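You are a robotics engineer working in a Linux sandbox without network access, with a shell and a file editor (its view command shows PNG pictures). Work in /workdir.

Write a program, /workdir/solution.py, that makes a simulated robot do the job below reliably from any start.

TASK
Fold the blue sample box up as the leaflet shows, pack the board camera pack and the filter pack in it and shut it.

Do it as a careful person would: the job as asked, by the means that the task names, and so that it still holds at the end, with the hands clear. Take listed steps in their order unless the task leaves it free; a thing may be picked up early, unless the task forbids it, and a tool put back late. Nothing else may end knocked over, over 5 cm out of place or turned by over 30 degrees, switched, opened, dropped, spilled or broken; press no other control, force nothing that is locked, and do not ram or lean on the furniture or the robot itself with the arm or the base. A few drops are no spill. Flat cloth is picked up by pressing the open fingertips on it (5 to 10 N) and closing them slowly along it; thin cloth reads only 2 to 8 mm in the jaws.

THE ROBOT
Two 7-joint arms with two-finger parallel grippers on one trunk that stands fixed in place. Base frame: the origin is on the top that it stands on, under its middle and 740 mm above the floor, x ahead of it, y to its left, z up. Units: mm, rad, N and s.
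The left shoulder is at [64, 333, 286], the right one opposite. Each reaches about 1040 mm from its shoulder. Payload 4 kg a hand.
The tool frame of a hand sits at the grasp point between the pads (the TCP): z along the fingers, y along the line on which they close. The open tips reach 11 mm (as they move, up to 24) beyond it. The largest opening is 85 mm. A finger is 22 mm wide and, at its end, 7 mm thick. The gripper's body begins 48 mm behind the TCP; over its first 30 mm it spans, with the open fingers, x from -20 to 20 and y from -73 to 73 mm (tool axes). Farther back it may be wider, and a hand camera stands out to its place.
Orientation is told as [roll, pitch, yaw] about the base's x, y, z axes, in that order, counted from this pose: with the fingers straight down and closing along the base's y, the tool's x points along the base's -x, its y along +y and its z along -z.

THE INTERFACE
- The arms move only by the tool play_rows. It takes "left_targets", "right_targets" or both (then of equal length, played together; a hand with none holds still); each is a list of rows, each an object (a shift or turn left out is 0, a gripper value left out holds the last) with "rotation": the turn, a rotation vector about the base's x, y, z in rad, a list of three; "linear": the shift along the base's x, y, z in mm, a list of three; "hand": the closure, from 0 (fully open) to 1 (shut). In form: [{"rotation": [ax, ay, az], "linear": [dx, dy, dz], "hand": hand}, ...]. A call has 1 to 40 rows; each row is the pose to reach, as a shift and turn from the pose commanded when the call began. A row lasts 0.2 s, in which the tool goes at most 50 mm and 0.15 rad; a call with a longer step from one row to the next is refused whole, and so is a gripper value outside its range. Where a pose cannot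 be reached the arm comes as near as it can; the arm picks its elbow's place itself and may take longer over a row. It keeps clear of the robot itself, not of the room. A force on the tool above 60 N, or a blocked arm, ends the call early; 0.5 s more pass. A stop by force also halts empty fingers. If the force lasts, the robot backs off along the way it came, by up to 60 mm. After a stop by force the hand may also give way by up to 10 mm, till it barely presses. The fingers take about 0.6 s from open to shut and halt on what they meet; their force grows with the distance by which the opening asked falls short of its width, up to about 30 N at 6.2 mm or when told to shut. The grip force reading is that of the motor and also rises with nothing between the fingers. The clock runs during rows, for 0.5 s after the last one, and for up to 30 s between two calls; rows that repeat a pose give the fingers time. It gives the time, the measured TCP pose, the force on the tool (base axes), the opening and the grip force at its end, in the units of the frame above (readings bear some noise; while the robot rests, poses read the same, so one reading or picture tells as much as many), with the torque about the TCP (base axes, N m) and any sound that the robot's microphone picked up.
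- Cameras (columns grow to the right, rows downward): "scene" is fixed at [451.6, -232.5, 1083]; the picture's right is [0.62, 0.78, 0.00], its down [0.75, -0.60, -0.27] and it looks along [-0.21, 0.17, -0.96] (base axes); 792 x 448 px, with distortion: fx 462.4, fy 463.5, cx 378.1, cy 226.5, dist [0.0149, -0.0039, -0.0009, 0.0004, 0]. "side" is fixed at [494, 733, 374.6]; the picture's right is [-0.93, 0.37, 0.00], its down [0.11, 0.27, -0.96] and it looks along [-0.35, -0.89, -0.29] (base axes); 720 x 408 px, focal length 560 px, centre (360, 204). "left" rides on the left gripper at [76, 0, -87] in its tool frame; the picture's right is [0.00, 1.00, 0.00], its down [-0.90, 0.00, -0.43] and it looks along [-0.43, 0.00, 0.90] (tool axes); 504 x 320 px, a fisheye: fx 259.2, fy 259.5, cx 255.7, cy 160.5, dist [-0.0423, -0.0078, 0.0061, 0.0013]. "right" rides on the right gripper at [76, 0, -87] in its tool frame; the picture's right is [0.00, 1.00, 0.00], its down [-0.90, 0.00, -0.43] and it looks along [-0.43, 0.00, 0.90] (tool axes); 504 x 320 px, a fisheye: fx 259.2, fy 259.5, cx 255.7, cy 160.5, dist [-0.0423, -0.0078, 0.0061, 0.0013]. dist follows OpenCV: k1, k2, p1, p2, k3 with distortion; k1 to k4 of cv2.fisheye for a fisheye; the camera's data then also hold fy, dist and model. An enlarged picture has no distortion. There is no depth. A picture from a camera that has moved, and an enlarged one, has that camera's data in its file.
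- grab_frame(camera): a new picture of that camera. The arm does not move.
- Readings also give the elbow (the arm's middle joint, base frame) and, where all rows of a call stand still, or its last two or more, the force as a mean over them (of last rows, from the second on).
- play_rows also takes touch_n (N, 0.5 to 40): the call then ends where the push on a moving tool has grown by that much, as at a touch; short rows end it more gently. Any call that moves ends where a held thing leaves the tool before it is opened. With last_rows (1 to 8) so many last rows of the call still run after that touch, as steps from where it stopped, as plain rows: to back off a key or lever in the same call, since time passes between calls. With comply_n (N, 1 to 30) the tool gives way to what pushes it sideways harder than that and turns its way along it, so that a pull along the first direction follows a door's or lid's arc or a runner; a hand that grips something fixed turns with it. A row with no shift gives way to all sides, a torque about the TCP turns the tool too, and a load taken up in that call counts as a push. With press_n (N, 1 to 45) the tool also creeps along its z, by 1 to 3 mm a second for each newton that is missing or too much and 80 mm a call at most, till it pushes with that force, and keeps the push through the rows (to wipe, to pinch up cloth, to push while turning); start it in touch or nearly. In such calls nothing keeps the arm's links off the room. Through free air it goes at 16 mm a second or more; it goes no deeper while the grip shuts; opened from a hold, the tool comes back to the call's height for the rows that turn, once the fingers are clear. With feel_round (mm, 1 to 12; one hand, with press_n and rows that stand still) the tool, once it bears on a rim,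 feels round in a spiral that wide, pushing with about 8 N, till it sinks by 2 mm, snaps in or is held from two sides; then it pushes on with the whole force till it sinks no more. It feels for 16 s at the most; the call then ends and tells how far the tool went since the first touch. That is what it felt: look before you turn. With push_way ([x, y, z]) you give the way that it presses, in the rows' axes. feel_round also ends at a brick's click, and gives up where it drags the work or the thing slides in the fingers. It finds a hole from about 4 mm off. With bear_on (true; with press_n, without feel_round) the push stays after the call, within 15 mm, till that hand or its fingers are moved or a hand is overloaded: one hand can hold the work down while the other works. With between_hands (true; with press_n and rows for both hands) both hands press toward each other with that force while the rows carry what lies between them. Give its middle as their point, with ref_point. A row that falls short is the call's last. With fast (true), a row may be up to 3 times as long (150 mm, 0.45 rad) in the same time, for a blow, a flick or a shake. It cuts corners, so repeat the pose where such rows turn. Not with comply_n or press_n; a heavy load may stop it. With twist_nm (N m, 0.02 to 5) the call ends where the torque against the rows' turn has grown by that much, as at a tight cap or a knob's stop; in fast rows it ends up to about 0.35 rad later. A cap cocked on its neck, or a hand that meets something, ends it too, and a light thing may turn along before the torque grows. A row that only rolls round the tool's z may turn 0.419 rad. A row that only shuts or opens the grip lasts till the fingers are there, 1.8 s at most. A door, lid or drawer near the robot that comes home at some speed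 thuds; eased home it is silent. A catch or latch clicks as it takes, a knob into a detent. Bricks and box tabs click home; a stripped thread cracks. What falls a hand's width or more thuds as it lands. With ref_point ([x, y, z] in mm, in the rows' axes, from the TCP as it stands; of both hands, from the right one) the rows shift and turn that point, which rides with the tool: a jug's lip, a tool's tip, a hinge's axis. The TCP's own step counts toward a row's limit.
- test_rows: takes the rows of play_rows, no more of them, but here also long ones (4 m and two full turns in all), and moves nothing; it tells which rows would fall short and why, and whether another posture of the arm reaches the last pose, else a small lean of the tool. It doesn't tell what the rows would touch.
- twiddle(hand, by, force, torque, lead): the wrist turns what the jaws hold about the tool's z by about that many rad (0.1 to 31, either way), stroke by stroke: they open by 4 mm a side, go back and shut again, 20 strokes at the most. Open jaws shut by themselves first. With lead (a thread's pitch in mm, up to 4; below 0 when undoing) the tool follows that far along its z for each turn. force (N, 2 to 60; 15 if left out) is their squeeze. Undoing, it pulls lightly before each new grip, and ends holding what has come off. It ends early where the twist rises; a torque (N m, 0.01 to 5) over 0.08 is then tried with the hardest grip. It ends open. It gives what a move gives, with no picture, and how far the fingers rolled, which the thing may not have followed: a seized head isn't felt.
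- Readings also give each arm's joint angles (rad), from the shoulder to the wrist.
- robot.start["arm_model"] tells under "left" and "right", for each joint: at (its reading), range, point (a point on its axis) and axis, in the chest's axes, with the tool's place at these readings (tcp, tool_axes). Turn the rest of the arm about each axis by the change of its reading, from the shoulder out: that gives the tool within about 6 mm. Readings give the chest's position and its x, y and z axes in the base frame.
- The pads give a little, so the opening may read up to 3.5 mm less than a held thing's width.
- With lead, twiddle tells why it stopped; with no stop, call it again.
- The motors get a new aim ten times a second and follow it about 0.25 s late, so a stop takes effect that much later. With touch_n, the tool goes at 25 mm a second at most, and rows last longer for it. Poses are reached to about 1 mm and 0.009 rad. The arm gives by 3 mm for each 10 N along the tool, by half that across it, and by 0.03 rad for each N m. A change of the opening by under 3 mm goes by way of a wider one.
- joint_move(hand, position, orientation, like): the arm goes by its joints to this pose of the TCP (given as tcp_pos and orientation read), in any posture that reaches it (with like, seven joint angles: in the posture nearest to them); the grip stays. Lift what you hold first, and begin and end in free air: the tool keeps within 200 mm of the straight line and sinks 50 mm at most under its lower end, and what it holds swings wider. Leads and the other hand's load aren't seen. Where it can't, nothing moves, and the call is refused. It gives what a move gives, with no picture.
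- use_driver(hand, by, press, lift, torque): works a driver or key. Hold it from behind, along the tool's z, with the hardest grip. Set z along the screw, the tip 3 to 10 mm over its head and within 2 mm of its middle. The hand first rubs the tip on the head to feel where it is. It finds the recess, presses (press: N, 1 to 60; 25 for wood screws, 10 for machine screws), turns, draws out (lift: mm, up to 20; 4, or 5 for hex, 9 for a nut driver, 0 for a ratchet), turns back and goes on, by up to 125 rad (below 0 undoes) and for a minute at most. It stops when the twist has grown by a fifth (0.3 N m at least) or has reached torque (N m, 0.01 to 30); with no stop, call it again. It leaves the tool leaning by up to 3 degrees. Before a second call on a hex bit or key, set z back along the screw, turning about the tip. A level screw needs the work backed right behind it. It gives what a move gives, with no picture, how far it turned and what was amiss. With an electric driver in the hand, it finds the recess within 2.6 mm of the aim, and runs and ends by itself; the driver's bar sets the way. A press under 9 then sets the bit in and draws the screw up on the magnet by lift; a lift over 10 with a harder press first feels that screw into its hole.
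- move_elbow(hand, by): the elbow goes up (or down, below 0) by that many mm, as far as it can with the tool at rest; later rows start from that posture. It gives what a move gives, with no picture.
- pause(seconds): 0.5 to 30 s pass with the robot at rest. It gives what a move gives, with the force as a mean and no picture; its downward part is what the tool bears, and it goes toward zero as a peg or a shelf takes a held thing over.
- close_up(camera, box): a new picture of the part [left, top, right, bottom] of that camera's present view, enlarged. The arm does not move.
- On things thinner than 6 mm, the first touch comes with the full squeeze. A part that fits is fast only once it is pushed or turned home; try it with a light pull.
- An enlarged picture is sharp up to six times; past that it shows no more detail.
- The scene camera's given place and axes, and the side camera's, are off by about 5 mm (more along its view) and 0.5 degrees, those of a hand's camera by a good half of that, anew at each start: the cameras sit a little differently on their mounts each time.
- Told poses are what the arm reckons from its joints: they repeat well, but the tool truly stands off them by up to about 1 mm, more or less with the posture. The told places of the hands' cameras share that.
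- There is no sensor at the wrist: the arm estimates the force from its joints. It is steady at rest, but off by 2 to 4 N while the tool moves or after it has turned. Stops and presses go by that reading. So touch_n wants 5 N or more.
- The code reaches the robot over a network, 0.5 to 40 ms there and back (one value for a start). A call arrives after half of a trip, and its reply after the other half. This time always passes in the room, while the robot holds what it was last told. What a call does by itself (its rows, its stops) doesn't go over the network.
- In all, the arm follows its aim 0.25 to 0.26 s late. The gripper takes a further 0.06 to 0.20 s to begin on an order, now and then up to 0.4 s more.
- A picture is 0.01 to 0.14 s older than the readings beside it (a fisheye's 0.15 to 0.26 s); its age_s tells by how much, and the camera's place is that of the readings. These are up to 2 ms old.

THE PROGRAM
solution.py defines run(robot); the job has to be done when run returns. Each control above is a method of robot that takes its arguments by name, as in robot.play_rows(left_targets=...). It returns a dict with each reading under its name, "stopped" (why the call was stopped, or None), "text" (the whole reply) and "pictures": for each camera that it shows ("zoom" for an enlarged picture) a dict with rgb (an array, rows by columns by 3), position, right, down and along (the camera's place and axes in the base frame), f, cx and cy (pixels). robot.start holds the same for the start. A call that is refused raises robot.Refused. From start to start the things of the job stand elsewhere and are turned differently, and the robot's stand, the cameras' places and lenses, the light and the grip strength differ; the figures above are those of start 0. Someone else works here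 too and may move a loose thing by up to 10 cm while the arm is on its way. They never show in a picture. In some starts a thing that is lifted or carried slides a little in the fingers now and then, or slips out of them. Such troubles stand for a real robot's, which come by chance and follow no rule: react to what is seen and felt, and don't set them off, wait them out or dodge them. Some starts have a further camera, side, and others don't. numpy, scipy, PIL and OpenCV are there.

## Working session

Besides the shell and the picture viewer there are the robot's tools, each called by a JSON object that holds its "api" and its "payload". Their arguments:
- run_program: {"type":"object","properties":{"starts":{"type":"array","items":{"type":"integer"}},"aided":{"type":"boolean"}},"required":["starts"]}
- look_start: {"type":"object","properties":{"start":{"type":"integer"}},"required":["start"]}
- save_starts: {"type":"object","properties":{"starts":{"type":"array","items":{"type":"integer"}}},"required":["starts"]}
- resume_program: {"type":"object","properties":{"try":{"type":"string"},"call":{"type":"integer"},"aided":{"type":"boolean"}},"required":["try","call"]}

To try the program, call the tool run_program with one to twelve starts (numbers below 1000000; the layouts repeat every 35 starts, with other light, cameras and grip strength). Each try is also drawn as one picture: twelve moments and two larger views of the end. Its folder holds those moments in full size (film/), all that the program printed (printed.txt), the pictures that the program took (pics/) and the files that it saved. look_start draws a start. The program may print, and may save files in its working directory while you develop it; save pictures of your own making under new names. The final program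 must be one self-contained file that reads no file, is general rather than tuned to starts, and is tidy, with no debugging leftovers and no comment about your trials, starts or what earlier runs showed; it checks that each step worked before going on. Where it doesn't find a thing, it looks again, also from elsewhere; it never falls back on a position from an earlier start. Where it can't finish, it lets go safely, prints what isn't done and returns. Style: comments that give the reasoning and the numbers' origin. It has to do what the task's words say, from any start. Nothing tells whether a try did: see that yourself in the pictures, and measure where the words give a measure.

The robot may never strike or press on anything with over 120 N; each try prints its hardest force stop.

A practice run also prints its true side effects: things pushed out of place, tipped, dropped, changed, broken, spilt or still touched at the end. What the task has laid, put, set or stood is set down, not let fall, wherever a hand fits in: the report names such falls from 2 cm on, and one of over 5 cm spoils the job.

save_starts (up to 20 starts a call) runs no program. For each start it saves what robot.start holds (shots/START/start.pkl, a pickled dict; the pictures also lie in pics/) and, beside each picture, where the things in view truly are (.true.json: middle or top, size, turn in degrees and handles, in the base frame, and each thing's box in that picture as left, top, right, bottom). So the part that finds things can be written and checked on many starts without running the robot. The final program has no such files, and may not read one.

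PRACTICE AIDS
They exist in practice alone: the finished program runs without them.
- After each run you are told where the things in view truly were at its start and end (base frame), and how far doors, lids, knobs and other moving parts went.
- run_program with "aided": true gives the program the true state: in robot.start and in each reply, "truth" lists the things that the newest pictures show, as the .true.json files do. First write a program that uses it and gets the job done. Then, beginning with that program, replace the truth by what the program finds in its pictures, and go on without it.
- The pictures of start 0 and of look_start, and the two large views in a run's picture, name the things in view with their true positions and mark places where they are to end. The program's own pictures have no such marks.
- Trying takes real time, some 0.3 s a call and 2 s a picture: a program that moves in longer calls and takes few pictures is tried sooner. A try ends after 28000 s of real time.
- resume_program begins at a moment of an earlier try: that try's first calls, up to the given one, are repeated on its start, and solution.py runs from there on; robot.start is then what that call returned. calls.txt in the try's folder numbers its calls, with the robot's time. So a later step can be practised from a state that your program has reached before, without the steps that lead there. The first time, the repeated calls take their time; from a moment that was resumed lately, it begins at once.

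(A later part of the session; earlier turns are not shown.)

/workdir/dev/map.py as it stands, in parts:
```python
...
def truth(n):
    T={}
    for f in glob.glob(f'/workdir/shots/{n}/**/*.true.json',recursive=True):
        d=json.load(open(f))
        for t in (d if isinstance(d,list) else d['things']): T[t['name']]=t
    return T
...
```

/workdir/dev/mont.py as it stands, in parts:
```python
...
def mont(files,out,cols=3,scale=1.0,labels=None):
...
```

```bash
cd /workdir/dev; for f in e6.py e8.py e12.py e14.py e15.py e18.py e19.py e20.py e21.py e22.py; do echo "#### $f"; cat $f; done; cat map.py cam.py model.py t3.py
```

```text
#### e6.py
def run(robot):
    b=Bot(robot);c,Q=A(251,-30,0),rot(Z,104)
    W=lambda p,R,g=None:(c+Q@np.asarray(p,float),Q@R,g)
    b.by('left',Q@A(0,-5,10))
    b.path({'right':[b.cmd['right']]*8},press_n=42,bear_on=True)
    x=62;H=A(x,-54,1.5)
    for tilt,pre,v,top in ((3,3,40,16),(3,5,40,16),(3,5,150,16),(10,5,150,16),(3,5,150,30),(3,5,150,45)):
        Rl=rot(X,tilt)@frame(-Z,X);s=-1 if Rl[1,1]>0 else 1;pt=A(0,s*42.5,11)
        b.path({'left':[W(*at([x,-121,10],Rl,pt))]})
        b.by('left',[0,0,-15],touch_n=5,v=15)
        b.by('left',Q@A(0,12,0),touch_n=6,v=10)
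        b.by('left',Q@A(0,pre,0));
        p,R=b.cmd['left'];P=Q.T@(p+R@pt-c);b.say(f'{tilt,pre,v,top} P{fm(P)}',['left'])
        b.path({'left':[W(*at(H+rot(X,-a)@(P-H),Rl,pt)) for a in np.linspace(0,top,2+top//12)[1:]]},v=v);b.say(f'  arc',['left'])
        b.wait(1);b.say(f'  wait',['left'])
        b.by('left',Q@A(0,-35,0));b.say('  off',[])
        if b.truth()['front wall']['now']>4:break
    print(' '*3000)
#### e8.py
def run(robot):
    b=Bot(robot);c,Q=A(248,-29,0),rot(Z,106)
    W=lambda p,R,g=None:(c+Q@np.asarray(p,float),Q@R,g)
    x=62;H=A(x,-54,1.5)
    Rl=frame(-Z,X);s=-1 if Rl[1,1]>0 else 1;pt=A(0,s*42.5,11)
    def push(a,m=12):
        a_=np.radians(a)
        if a<=90: d=A(0,-61*np.cos(a_)-1.5*np.sin(a_),max(1,61*np.sin(a_)-m))
        else: d=rot(X,-a)@A(0,-(61-m),-1.5)
        return W(*at(H+d,Rl,pt))
    b.say('start',[])
    b.path({'left':[W(*at([x,-135,40],Rl,pt)),W(*at([x,-122,3],Rl,pt))]})
    for a in (45,60,90,90,115,130,145):
        b.path({'left':[push(k) for k in range(5,a+1,5)]},v=80);b.say(f'push{a}',['left'])
        b.path({'left':[push(k) for k in range(a,4,-5)]+[W(*at([x,-122,3],Rl,pt))]},v=120);b.say(f' rel',[])
        b.wait(2);b.say(f' 2s',[])
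        b.wait(20);b.say(f' 22s',[])
    print(' '*3000)
#### e12.py
def run(robot):
    b=Bot(robot);W=b.W
    b.by('left',[0,0,5]);HB=A(62,54,1.5)
    def hold(th):
        F=HB+rot(X,-th)@A(0,-108,0);R=rot(X,-min(th,20))
        return W(F+R@A(0,0,35),R@DOWN)
    p,R,_=hold(0);b.go('left',p+5*Z,R,v=60);b.go('left',p,R);b.say('canon')
    b.mv('right',W([-70,105,60],tool(180,0,8)));b.press('right',[-70,105,3],tool(180,0,8),15)
    b.mv('left',*[hold(k) for k in range(0,86,5)],v=80);b.look('scene');b.say('th85')
    b.wait(6);b.look('side')
    b.mv('left',*[hold(k) for k in range(85,49,-5)],v=80)
    b.by('right',[0,0,30]);b.sync('right');b.mv('right',W([-110,110,130],tool(180,0,0)),W([-300,-60,250],tool(180)));b.say('away')
    b.c=A(262,-70,0);b.Q=rot(Z,104);b.mv('left',hold(50),v=60);b.look('scene');b.say('shifted')
    b.mv('left',*[hold(k) for k in range(50,-1,-5)],v=60);b.look('scene');b.say('down');b.look('side')
    b.c=A(262,0,0);b.Q=rot(Z,90);b.mv('left',hold(0),v=60);b.look('scene');b.say('back')
    b.grip('left',G(50));b.by('left',[0,0,60]);b.say('released')
    b.mv('left',W([175,0,90],tool(0,0,-10)));b.press('left',[175,0,3],tool(0,0,-10),15);b.look('scene');b.look('side');b.say('held')
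    print(' '*3000)
#### e14.py
def run(robot):
    b=Bot(robot);W=b.W
    b.c=A(348,0,0);b.mv('left',*[swing_pose(b,k) for k in range(50,-1,-5)],v=100)
    b.c=A(262,0,0);b.mv('left',swing_pose(b,0),v=100);b.look('scene');b.say('back',['left'])
    b.grip('left',G(50));b.by('left',[0,0,60])
    b.mv('left',W([195,0,90],tool(0,10,-22)));b.press('left',[195,0,5],tool(0,10,-22),30)
    over_back(b)
    if b.truth()['back wall']['now']>100: return
    over_front(b)
    b.mv('right',W([-160,-80,130],tool(180,0,-14)))
    b.by('left',[0,0,110]);b.sync('left');hold_front(b,1)
    ear(b,-1,1);ear(b,-1,-1);b.look('side')
    print(' '*3000)
#### e15.py
def run(robot):
    b=Bot(robot);W=b.W
    b.grip('left',G(45));p,R=b.cmd['left'];b.go('left',p-80*R[:,2]);b.mv('left',W([200,-40,170],tool(0)))
    hold_front2(b,-1)
    ear(b,1,1);ear(b,1,-1);nudge(b,1)
    b.mv('left',W([300,-40,300],tool(-90,0,-14)))
    roll(b,'right',1)
    side(b,1)
    print(' '*3000)
#### e18.py
def run(robot):
    b=Bot(robot);W=b.W
    hold_side(b,1);let_go(b,'right');b.mv('right',W([-300,-40,300],tool(-90,0,-14)))
    roll(b,'left',-1);side(b,-1)
    hold_side(b,-1);let_go(b,'left');carry(b,'right',(275,-40));let_go(b,'right',50);pin(b,-1)
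    wing(b,1);b.by('right',[0,0,40]);b.sync('right');hold_side(b,-1,-25);carry(b,'right',(275,40));let_go(b,'right',50)
    pin(b,1);wing(b,-1);b.look('side');tuck(b)
    print(' '*3000)
#### e19.py
def run(robot):
    b=Bot(robot);W=b.W
    let_go(b,'left');carry(b,'right',(275,-40))
    wing(b,1);b.mv('left',W([130,-60,130],tool(-90,0,-20)));hold_side(b,1,-25,-20);let_go(b,'right');carry(b,'left',(275,40))
    wing(b,-1);b.look('side');tuck(b,x=-50)
    print(' '*3000)
#### e20.py
def run(robot):
    b=Bot(robot);W=b.W;b.c=A(275,40,0);h='right'
    def P(eps,t,r=24,g=None): Rt=rot(X,t+90-eps);return b.W(lidpt(eps,0,0,0)[2]-50*X+Rt@A(0,0,r),Rt@tool(180),g)
    b.mv(h,*[P(94,t) for t in range(90,59,-10)]);b.grip(h,G(25));b.mv(h,P(94,60,90));b.look('scene');b.say('tuck free',[h])
    b.mv(h,W([-60,0,270],tool(180)))
    let_go(b,'left',60);b.mv('left',W([135,-60,130],tool(-45,10,-10),1));pin(b,1,25)
    shut(b)
    b.by('left',[0,30,80]);b.sync('left');b.mv('left',W([250,-30,250],tool(0)));b.mv('right',W([-250,-30,250],tool(180)));b.wait(20);b.look('scene');b.say('end',[]);b.zoom('side',[275,40,30],100)
    print(' '*3000)
#### e21.py
def run(robot):
    b=Bot(robot);h='right'
    b.mv('left',(A(250,480,330),frame(-Z,rot(Z,60)@X)),unwind=True)
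    def stroke(pt,d,turn,n,v,w=70,az0=0):
        b.look('scene');c,Q=b.box();P=c+Q@A(*pt,0);R=frame(-Z,rot(Z,az0)@X);L=tiplen(w)
        b.mv(h,(P+A(0,0,L+60),R,G(w)),(P+A(0,0,L+10),R),unwind=True);b.by(h,[0,0,-15],touch_n=5)
        b.path({h:[b.cmd[h]]*3},press_n=n);p=b.cmd[h][0]
        b.path({h:[(p+A(*d,0)*k/4,rot(Z,turn*k/4)@R) for k in range(1,5)]},v=v,w=.65*v/150,press_n=n);b.say('',[h]);b.by(h,[0,0,40]);b.look('scene')
        c2,Q2=b.box();P2=c2+Q2@A(*pt,0);print('   stroke',d,turn,n,v,'-> moved',fm(P2-P),'turned',round(np.degrees(rv(Q2@Q.T)[2]),1))
    stroke((0,160),(0,-60),0,14,50,az0=-90);stroke((0,160),(0,60),0,14,150,az0=-90);stroke((0,160),(0,-60),0,6,150,az0=-90)
    stroke((0,160),(0,0),50,14,150,az0=-90);stroke((0,160),(0,0),-50,14,50,az0=-60);stroke((0,160),(0,-60),0,35,150,w=0,az0=-90)
    stroke((0,160),(0,60),0,14,240,az0=-90)
    b.look('side');print(' '*3000)
#### e22.py
def run(robot):
    b=Bot(robot);W=b.W;h='left'
    def P(y,z,tilt): R=rot(X,-tilt);return W(A(62,y,z)+R@A(0,0,35),R@DOWN)
    def arc(th,r=108,yh=54): t=np.radians(th);return P(yh-r*np.cos(t),1.5+r*np.sin(t),min(th,20))
    b.c=A(300,25,0);b.mv(h,arc(50),v=80);b.look('scene');b.say('pulled',[h])
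    R=tool(180);b.mv('right',W([-190,120,200],R,1),W([-100,178,90],R));b.press('right',[-100,178,3],R,15)
    b.mv(h,*[arc(t,107.5) for t in range(56,123,6)],v=80);b.look('scene');b.look('side');b.say('122')
    b.sync('right');b.mv('right',W([-110,185,60],R),W([-125,185,200],R),W([-220,100,260],R),W([-300,-60,250],R));b.look('scene');b.say('away',[h])
    for z in (80,64,56,50):
        b.mv(h,P(112,z,22),v=40);b.look('scene');b.say(f'z{z}',[h])
    b.wait(6);b.look('side');b.say('held',[h])
    b.c=A(262,0,0)
    b.mv(h,P(70,90,15),P(10,116,-10),P(-30,116,-22),v=80);b.look('scene');b.look('side');b.say('hang',[h])
    b.mv(h,P(-68,98,-12),v=60);b.look('scene');b.say('98',[h])
    b.mv(h,P(-72,83,0),v=60);b.look('scene');b.look('side');b.say('83',[h])
    b.mv(h,P(-45,62,0),v=60);b.look('scene');b.say('62',[h])
    b.mv(h,P(-15,30,0),P(-7,1.5,0),v=60);b.wait(4);b.look('scene');b.say('down',[h])
    b.grip(h,G(50));b.by(h,[0,0,60]);b.look('scene');b.say('free',[h])
    print(' '*3000)
import json,glob,numpy as np,cv2,pickle
HALF=[(0,-104.5),(10.5,-115),(85,-114),(109,-111.5),(134.5,-97),(134.5,-55.3),(149.5,-55.3),(156,-51),(214.3,-48.3),(217.5,-38),(217.5,38),(214.3,48.3),(156,51),(149.5,55.3),(134.5,55.3),(134.5,97),(109,111.5),(85,113),(78,117),(100,127),(115,143),(128.5,160),(128.5,194),(78.5,212),(72.5,219.5),(72.5,256),(67,269),(54.5,274)]
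OUT=np.array(HALF+[(-x,y) for x,y in HALF[::-1]])
def truth(n):
    T={}
    for f in glob.glob(f'/workdir/shots/{n}/**/*.true.json',recursive=True):
        d=json.load(open(f))
        for t in (d if isinstance(d,list) else d['things']): T[t['name']]=t
    return T
def place(P,c,yaw):
    a=np.radians(yaw);return np.asarray(P)@np.array([[np.cos(a),np.sin(a)],[-np.sin(a),np.cos(a)]])+np.asarray(c)[:2]
if __name__=='__main__':
  tiles=[];k=.23
  for n in range(35):
    T=truth(n);im=np.full((150,300,3),255,np.uint8);px=lambda P:np.int32(np.c_[150+np.atleast_2d(P)[:,1]*k,35+np.atleast_2d(P)[:,0]*k])
    b=T['blue sample box'];cv2.fillPoly(im,[px(place(OUT,b['centre'],b['yaw']))],(230,170,110))
    cv2.polylines(im,[px(place(OUT,(262,0),90))],True,(150,150,150))
    for c,r in(((0,0),50),((60,330),46),((60,-330),46)): cv2.circle(im,tuple(px(np.array(c))[0]),int(r*k),(0,0,0))
    s=f"{n} c{b['centre'][0]:.0f},{b['centre'][1]:.0f} {b['yaw']:.0f}"
    for nm,L,col in(('board camera pack',70,(0,0,200)),('filter pack',56,(0,170,220))):
        if nm in T:
            t=T[nm];cv2.fillPoly(im,[px(place(np.array([(1,1),(1,-1),(-1,-1),(-1,1)])*(L/2,24),t['centre'],t['yaw']))],col);s+=f" | {t['centre'][0]:.0f},{t['centre'][1]:.0f},{t['yaw']:.0f}"
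        else: s+=' | ?'
    cv2.putText(im,str(n),(3,14),0,.5,(0,0,0));cv2.rectangle(im,(0,0),(299,149),(0,0,0));tiles.append(im);print(s)
  cv2.imwrite('a.png',np.vstack([np.hstack(tiles[i:i+5]) for i in range(0,35,5)]))
import numpy as np, cv2, json
def loadpic(p):
    d=json.load(open(p[:-4]+'.json')); d['rgb']=cv2.imread(p)[:,:,::-1].copy(); return d
def project(pic,P):
    P=np.asarray(P,float); sh=P.shape[:-1]
    d=P.reshape(-1,3)-np.asarray(pic['position'])
    X=d@np.asarray(pic['right']);Y=d@np.asarray(pic['down']);Z=d@np.asarray(pic['along'])
    k=pic.get('dist');fx=pic['f'];fy=pic.get('fy',fx)
    if pic.get('model')=='fisheye':
        r=np.hypot(X,Y)+1e-9;t=np.arctan2(r,Z)
        td=t*(1+k[0]*t**2+k[1]*t**4+k[2]*t**6+k[3]*t**8)
        x=X/r*td;y=Y/r*td
    else:
        x=X/Z;y=Y/Z
        if k is not None:
            r2=x*x+y*y;s=1+k[0]*r2+k[1]*r2**2+k[4]*r2**3
            x,y=x*s+2*k[2]*x*y+k[3]*(r2+2*x*x),y*s+k[2]*(r2+2*y*y)+2*k[3]*x*y
    return np.stack([fx*x+pic['cx'],fy*y+pic['cy']],-1).reshape(*sh,2)
def ortho(pic,o,ex,ey,xr,yr,res):
    xs=np.arange(xr[0],xr[1],res);ys=np.arange(yr[1],yr[0],-res)
    P=np.asarray(o,float)+xs[None,:,None]*np.asarray(ex)+ys[:,None,None]*np.asarray(ey)
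    uv=project(pic,P).astype(np.float32)
    return cv2.remap(pic['rgb'],uv[...,0],uv[...,1],cv2.INTER_CUBIC)
"""offline reach + clearance model"""
import numpy as np,pickle,cv2
from scipy.spatial.transform import Rotation as Rot
exec(open('/workdir/dev/lib0.py').read().split('class Bot')[0])
def tiplen(w): return 24-56.83+np.sqrt(57.15**2-(w/2-6)**2)
def at(P,R,pt): return (np.asarray(P,float)-R@np.asarray(pt,float),R)
_S=pickle.load(open('/workdir/shots/32/start.pkl','rb'));ARM=_S['arm_model'];CH=np.array(_S['chest position'])
def fk(h,q):
    m=ARM[h];R=np.eye(3);t=np.zeros(3);P=[];Ax=[]
    for i in range(7):
        p=np.array(m['point'][i]);a=unit(m['axis'][i]);P.append(R@p+t+CH);Ax.append(R@a)
        Ri=Rot.from_rotvec(a*(q[i]-m['at'][i])).as_matrix();t=R@(p-Ri@p)+t;R=R@Ri
    return R@np.array(m['tcp'])+t+CH,R@np.array(m['tool_axes']).T,np.array(P),np.array(Ax)
def ik(h,p,R,q,n=60):
    rg=np.array(ARM[h]['range']);q=np.array(q,float)
    for _ in range(n):
        pp,RR,P,Ax=fk(h,q);e=np.r_[(p-pp)/300,rv(R@RR.T)]
        if np.abs(e).max()<5e-4:break
        J=np.vstack([np.cross(Ax,pp-P).T/300,Ax.T]);free=np.ones(7,bool)
        for _k in range(3):
            Jf=J*free;d=Jf.T@np.linalg.solve(Jf@Jf.T+1e-3*np.eye(6),e)
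            bad=free&(((q+d>rg[:,1])&(d>0))|((q+d<rg[:,0])&(d<0)))
            if not bad.any():break
            free&=~bad
        q=np.clip(q+d/max(1,np.abs(d).max()/.3),rg[:,0],rg[:,1])
    pp,RR,P,Ax=fk(h,q)
    return q,np.linalg.norm(p-pp)+100*np.linalg.norm(rv(R@RR.T)),P
def seed(h,p,R):
    """elbow-up posture reached from the vertical tool; returns best q, err"""
    sh=A(60,330 if h=='left' else -330,286);w=p-309.5*R[:,2];az=np.arctan2(w[1]-sh[1],w[0]-sh[0])*(-1 if h=="left" else 1);best=None
    for q7 in(-2.4,-1.2,0,1.2,2.4):
        q,e,P=ik(h,p,R,[az,.2,0,1.9,0,1.,q7])
        s=e+0.3*(abs(q[2])+abs(q[4])*.3)
        if best is None or s<best[0]:best=(s,q,e,P)
    return best[1:]
def seg(y,z,a,b):
    a=np.array(a,float);d=np.array(b,float)-a;t=np.clip(((y-a[0])*d[0]+(z-a[1])*d[1])/(d@d),0,1)
    return np.hypot(y-a[0]-t*d[0],z-a[1]-t*d[1])
def ext(d2,dx): return np.where((d2>0)&(dx>0),np.hypot(d2,dx),np.maximum(d2,dx))
def rect(y,z,y0,y1,z0,z1): return ext(np.maximum(y0-y,y-y1),np.maximum(z0-z,z-z1))
def hand_parts(P,p,R,w):
    L=(P-p)@R;x,y,z=L[:,0],np.abs(L[:,1]),L[:,2];t=tiplen(w);r=np.hypot(x,y)
    J=(w/2+7,t-44.3);ph=np.arctan2(J[1]+77.2,J[0]-12.7);K=(30.6+31.7*np.cos(ph-np.radians(49.6+6.9)),-83.7+31.7*np.sin(ph-np.radians(49.6+6.9)))
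    F=(J[0]+18,J[1]-6.6)
    return {'finger':ext(rect(y,z,w/2,w/2+7,t-37.5,t),np.abs(x)-11),
     'link':np.minimum.reduce([ext(seg(y,z,J,F)-6,np.abs(x)-14),ext(seg(y,z,F,K)-6,np.abs(x)-14),ext(seg(y,z,J,(12.7,-77))-6,np.abs(x)-20),ext(seg(y,z,K,(30.6,-83.7))-6,np.abs(x)-14)]),
     'palm':np.minimum(ext(rect(y,z,-30,30,-90,-60),np.abs(x)-20),ext(r-38,np.maximum(z+76,-150-z))),
     'wrist':ext(r-46,np.maximum(z+145,-350-z)),
     'cam':np.minimum.reduce([ext(rect(x,z,55,100,-118,-72),y-22),ext(rect(x,z,30,80,-135,-105),y-15),ext(rect(x,z,30,78,-185,-150),y-45),ext(rect(x,z,-72,-35,-135,-90),y-22)])}
_g=np.stack(np.meshgrid(np.arange(-76,104,5.),np.arange(-78,79,5.),np.arange(-350,26,5.),indexing='ij'),-1).reshape(-1,3);_c={}
def hand_pts(p,R,w):
    k=round(w/5)*5
    if k not in _c:
        d=np.minimum.reduce(list(hand_parts(_g,np.zeros(3),np.eye(3),k).values()));_c[k]=_g[(d<=1)&(d>-4)]
    return p+_c[k]@R.T
def poly(pts,step=3.):
    pts=np.array(pts,np.float32);lo,hi=pts.min(0),pts.max(0)
    g=np.stack(np.meshgrid(np.arange(lo[0],hi[0],step),np.arange(lo[1],hi[1],step)),-1).reshape(-1,2)
    g=[q for q in g if cv2.pointPolygonTest(pts,(float(q[0]),float(q[1])),False)>0]
    for a,b in zip(pts,np.roll(pts,-1,0)): g+=list(np.linspace(a,b,int(np.linalg.norm(b-a)/2)+2))
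    g=np.array(g);return np.c_[g,np.full(len(g),1.5)]
def rc(x0,x1,y0,y1): return [(x0,y0),(x1,y0),(x1,y1),(x0,y1)]
EAR=[(85,56.5),(130,56.5),(134.5,61),(134.5,97),(109,111.5),(85,113)]
WING=[(77,117.5),(100,127),(109,135),(115,143),(128.5,160),(128.5,194),(78.5,212),(77,212)]
PAN={'base':(None,poly(rc(-88,88,-54,54)),Z,Z),'F':('base',poly(rc(-85.5,85.5,-115,-54)),A(0,-54,1.5),-X),'B':('base',poly(rc(-85.5,85.5,54,115)),A(0,54,1.5),X),
 'L':('B',poly(rc(-78.5,78.5,115,219.5)),A(0,115,1.5),X),'T':('L',poly([(-72.5,219.5),(72.5,219.5),(72.5,256),(67,269),(54.5,274),(-54.5,274),(-67,269),(-72.5,256)]),A(0,219.5,1.5),X)}
for n,s in(('r',1),('l',-1)):
    m=lambda P,t=1:poly([(s*x,t*y) for x,y in P])
    PAN[n+'fe']=('F',m(EAR,-1),A(s*85,0,1.5),-s*Y);PAN[n+'be']=('B',m(EAR),A(s*85,0,1.5),-s*Y);PAN[n+'w']=('L',m(WING),A(s*77,0,1.5),-s*Y)
    PAN[n+'o']=('base',m(rc(88,149.5,-55.3,55.3)),A(s*88,0,1.5),-s*Y);PAN[n+'t']=(n+'o',m(rc(149.5,156,-51,51)),A(s*149.5,0,1.5),-s*Y)
    PAN[n+'i']=(n+'t',m([(156,-51),(214.3,-48.3),(214.3,-38),(217.5,-38),(217.5,38),(214.3,38),(214.3,48.3),(156,51)]),A(s*156,0,1.5),-s*Y)
def xf(n,ang):
    par,_,o,ax=PAN[n]
    if par is None:return np.eye(3),np.zeros(3)
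    R,t=xf(par,ang);Ri=rot(ax,ang.get(n,0));return R@Ri,R@(o-Ri@o)+t
def pt_on(n,ang,p): R,t=xf(n,ang);return R@np.asarray(p,float)+t
def mast(P):
    return np.minimum.reduce([ext(r-50,P[:,2]-95),ext(rect(P[:,0],P[:,1],-110,65,-28,28),np.abs(P[:,2]-105)-12),np.hypot(P[:,0]+.13*(P[:,2]-110),P[:,1])-20])
def check(tag,hands,ang,c=A(262,0,0),yaw=90,lim=6,reach=True,Qb=None):
    """hands {h:(p,R,w)} in box frame"""
    Q=rot(Z,yaw);out=[]
    for h,(p,R,w) in hands.items():
        o=[]
        for n in PAN:
            Rr,t=xf(n,ang);P=PAN[n][1]@Rr.T+t
            if Qb is not None:P=P@Qb[0].T+Qb[1]
            for k,d in hand_parts(P,p,R,w).items():
                if d.min()-1.5<(lim if k!='finger' else 2):o.append(f'{k}/{n}={d.min()-1.5:.0f}')
        pw,Rw=c+Q@p,Q@R;HP=hand_pts(pw,Rw,w);m=mast(HP).min()
        if m<25:o.append(f'mast={m:.0f}')
        if HP[:,2].min()<-2:o.append(f'table={HP[:,2].min():.0f}')
        wd=np.linalg.norm(pw-309.5*Rw[:,2]-A(60,330 if h=='left' else -330,286));s=f'{h[0].upper()} wd{wd:.0f} xmax{HP[:,0].max():.0f}'
        if reach:
            q,e,P=seed(h,pw,Rw);s+=f' q5-7 {fm(q[4:])} el{fm(P[3],0)}'+(f' IKERR{e:.0f}' if e>1 else '')
        out.append(s+' '+' '.join(o))
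    if len(hands)==2:
        a,b=hands.values();out.append(f'HH={min(d.min() for d in hand_parts(hand_pts(*a),*b).values()):.0f}')
    print(tag,' | '.join(out))
def clear(p,R,w,ang,names,skip=()):
    best=(99,'')
    for n in names:
        Rr,t=xf(n,ang);P=PAN[n][1]@Rr.T+t
        for k,d in hand_parts(P,p,R,w).items():
            if (k,n) not in skip and d.min()-1.5<best[0]:best=(d.min()-1.5,f'{k}/{n}')
    return best
def wd(h,p,R,c=A(262,0,0)):
    Q=rot(Z,90);return np.linalg.norm(c+Q@(p-309.5*R[:,2])-A(60,330 if h=='left' else -330,286))
from model import *
exec(open('geo.py').read())
def T(tip,R,w): return (np.asarray(tip,float)-R@A(0,0,tiplen(w)),R,w)
tray=dict(F=90,B=86,rfe=90,lfe=90,rbe=90,lbe=90,ro=90,rt=90,ri=90,lo=90,lt=90,li=90)
import model
def chk(tag,hands,ang,**k):
    import io,contextlib,re
    f=io.StringIO()
    with contextlib.redirect_stdout(f): check(tag,hands,ang,**k)
    print(re.sub(r' (finger|link)/[lr](o|t|i|fe)=-?\d+| q5-7 \S+ \S+|el\(.*?\)','',f.getvalue().strip()))
if __name__=='__main__':
  H=T([-85,-30,33],side_tool(-1,-90,0,-20),9)
  for w in (-12,10,30,50,70,90,120,160):
    chk(w,{'left':T(*wingpose(1,w),0),'right':H},{**tray,'rw':w,'lw':90},c=A(275,-40,0))
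  H=T([85,-30,33],side_tool(1,-90,0,-20),9);ang={**tray,'rw':90,'lw':90}
  K=lidpt(94,0,0,0)[2]
  for t in (0,30,60,90,100):
    Rt=rot(X,t-4);chk(f'T{t}',{'right':T(K+A(-45,0,0)+Rt@A(0,0,24),Rt@tool(180),3),'left':H},{**ang,'T':t},c=A(275,0,0))
  H=T([91,-30,63],tool(0,14,-15),0)
  for eps,t in((90,55),(80,70),(65,95),(50,115),(35,117),(24,112)):
    p,R,w=straddle(eps,t,30,-20);chk(f'S{eps} w{w:.0f} lean{np.degrees(np.arccos(-R[2,2])):.0f}',{'right':T(p,R,w),'left':H},{**ang,'T':t,'L':180-86-eps},c=A(275,0,0))
```

View /workdir/start0/pics/000_scene.png

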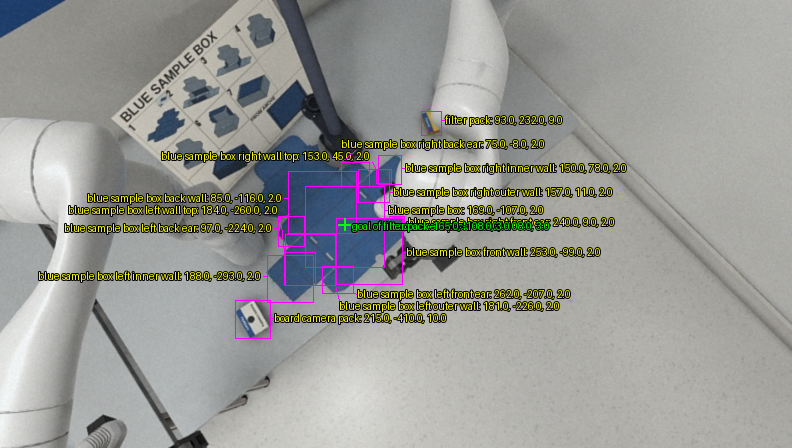

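```bash
cd /workdir/dev; python3 map.py; ls ../runs | tail -3; ls ../shots/3 ../shots/3/*; cat z.py mont.py
```

```text
0 c169,-107 96 | 215,-410,-5 | 93,232,-19
1 c246,-209 82 | 184,-546,66 | 288,59,60
2 c41,155 -90 | 130,540,-53 | 107,-147,-130
3 c255,-78 108 | 253,-407,-130 | 290,231,-64
4 c184,39 61 | 287,-353,63 | 280,334,-78
5 c217,-13 111 | 181,-289,-172 | 180,337,-45
6 c192,81 113 | 175,-230,-21 | 216,314,-22
7 c235,-133 77 | 159,-620,148 | 151,235,-88
8 c253,19 62 | 267,-218,63 | 159,387,-75
9 c306,-145 93 | 205,-430,144 | 268,149,-35
10 c231,-135 84 | 307,-521,63 | 101,206,88
11 c219,-59 89 | 278,-364,178 | 195,237,119
12 c235,-97 63 | 201,-406,30 | 183,307,131
13 c174,-100 85 | 60,-530,-166 | 208,199,174
14 c246,-61 97 | 309,-397,-74 | 165,350,75
15 c195,-91 73 | 155,-405,148 | 125,147,-168
16 c230,-105 110 | 189,-387,2 | 230,314,-150
17 c149,5 90 | 224,-381,-150 | 228,278,23
18 c238,76 89 | 183,-192,65 | 275,378,-26
19 c156,26 58 | 193,-241,-10 | 154,256,-118
20 c244,33 76 | 133,-228,-66 | 157,261,-94
21 c216,-94 55 | 265,-359,146 | 102,195,154
22 c196,-65 55 | 236,-310,51 | 239,217,-5
23 c87,-174 -93 | 134,143,-48 | 241,-419,104
24 c195,-58 121 | 230,-406,-59 | 184,201,-26
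25 c193,-131 123 | 193,-599,-147 | 289,92,-152
26 c94,-157 -102 | 61,193,-129 | 206,-406,76
27 c191,-70 104 | 258,-422,14 | 74,195,-122
28 c253,-43 74 | 234,-480,-102 | 191,235,107
29 c146,63 102 | 84,-229,30 | 206,298,-46
30 c202,-113 113 | 190,-424,71 | 55,127,103
31 c31,161 -72 | 157,450,-127 | -3,-113,-123
32 c251,-30 104 | 208,-333,-120 | 81,159,98
33 c85,164 -72 | 224,469,41 | 191,-206,154
34 c237,78 67 | 123,-179,-83 | 180,387,-147
033_start32
034_start32
035_start32
../shots/3/start.pkl

../shots/3:
pics
start.pkl

../shots/3/pics:
000_left.json
000_left.png
000_left.true.json
000_right.json
000_right.png
000_right.true.json
000_scene.json
000_scene.png
000_scene.true.json
000_side.json
000_side.png
000_side.true.json
import sys,glob,os
from mont import *
d=sorted(glob.glob('/workdir/runs/*'),key=lambda p:int(os.path.basename(p).split('_')[0]))[-1]
pat=sys.argv[1] if len(sys.argv)>1 else 'zoom'
f=sorted(glob.glob(d+f'/pics/*{pat}*.png'))
if len(sys.argv)>4: f=eval('f'+sys.argv[4])
mont(f,'/workdir/dev/a.png',int(sys.argv[2]) if len(sys.argv)>2 else 3,float(sys.argv[3]) if len(sys.argv)>3 else .8,[os.path.basename(x)[:-4] for x in f]);print(d,len(f))
import cv2,numpy as np,sys
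def mont(files,out,cols=3,scale=1.0,labels=None):
    ims=[cv2.imread(f) if isinstance(f,str) else f for f in files]
    ims=[cv2.resize(i,None,fx=scale,fy=scale,interpolation=cv2.INTER_AREA if scale<1 else cv2.INTER_CUBIC) for i in ims]
    h=max(i.shape[0] for i in ims);w=max(i.shape[1] for i in ims)
    rows=(len(ims)+cols-1)//cols
    M=np.zeros((rows*h,cols*w,3),np.uint8)
    for k,i in enumerate(ims):
        i=i.copy()
        if labels: cv2.putText(i,str(labels[k]),(5,20),0,0.6,(0,0,255),2)
        M[k//cols*h:k//cols*h+i.shape[0],k%cols*w:k%cols*w+i.shape[1]]=i
    cv2.imwrite(out,M)
```

View /workdir/dev/a.png

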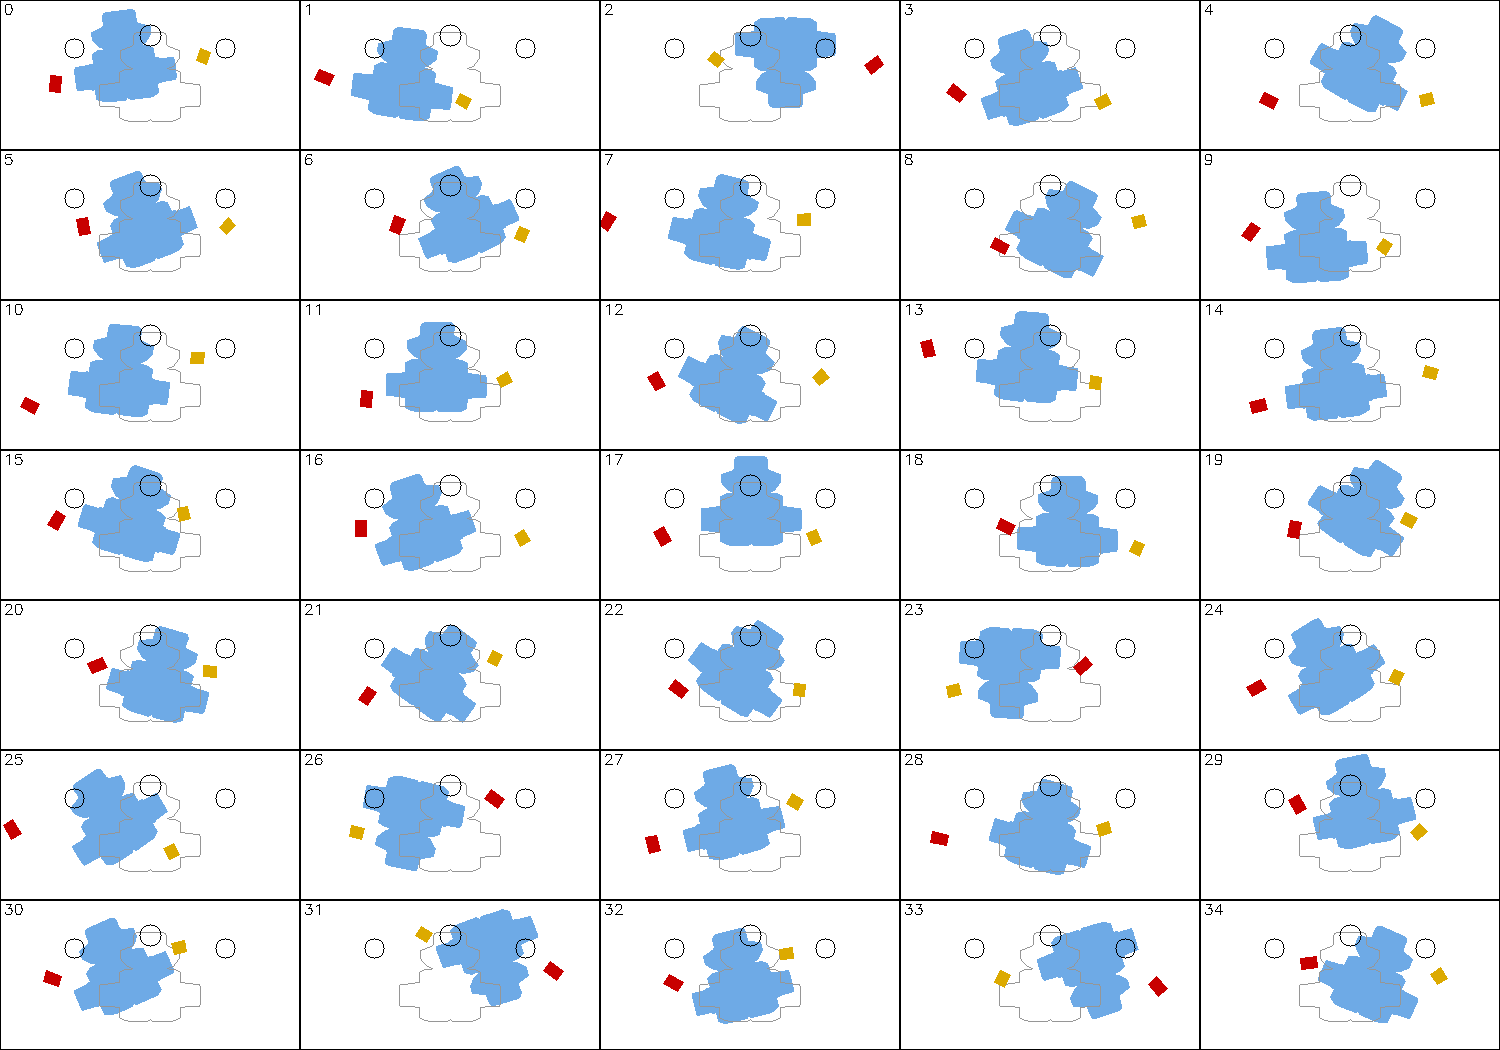

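```bash
cd /workdir/dev; python3 -c "
from mont import *
from map import truth
mont([f'/workdir/shots/{n}/pics/000_scene.png' for n in (2,23,26,31,33)]+['/workdir/shots/31/pics/000_left.png'],'a.png',2,.9,[2,23,26,31,33,'31L'])
print(list(truth(31)))
print(truth(31)['board camera pack'])
"; cat ../shots/31/pics/000_left.json
```

```text
['blue sample box', 'board camera pack', 'blue sample box inside', 'filter pack', 'leaflet', 'blue sample box right lid wing', 'blue sample box tuck flap', 'blue sample box right back ear', 'blue sample box lid', 'blue sample box right inner wall', 'blue sample box right wall top', 'blue sample box back wall', 'blue sample box right outer wall', 'blue sample box left lid wing']
{'name': 'board camera pack', 'centre': [157.0, 450.0, 10.0], 'size': [70.0, 48.0, 19.0], 'yaw': -127.0, 'tilt': 0, 'foot_top_z': [0.0, 19.0], 'box': [61, 135, 95, 178]}
{"position": [-11.0, 801.5, 386.0], "right": [0.0002, 1.0, 0.0006], "down": [0.9022, -0.0005, 0.4312], "along": [0.4312, 0.0004, -0.9022], "f": 259.2, "cx": 255.7, "cy": 160.5, "fy": 259.5, "dist": [-0.0423, -0.0078, 0.0061, 0.0013], "model": "fisheye", "age_s": 0.181}
```

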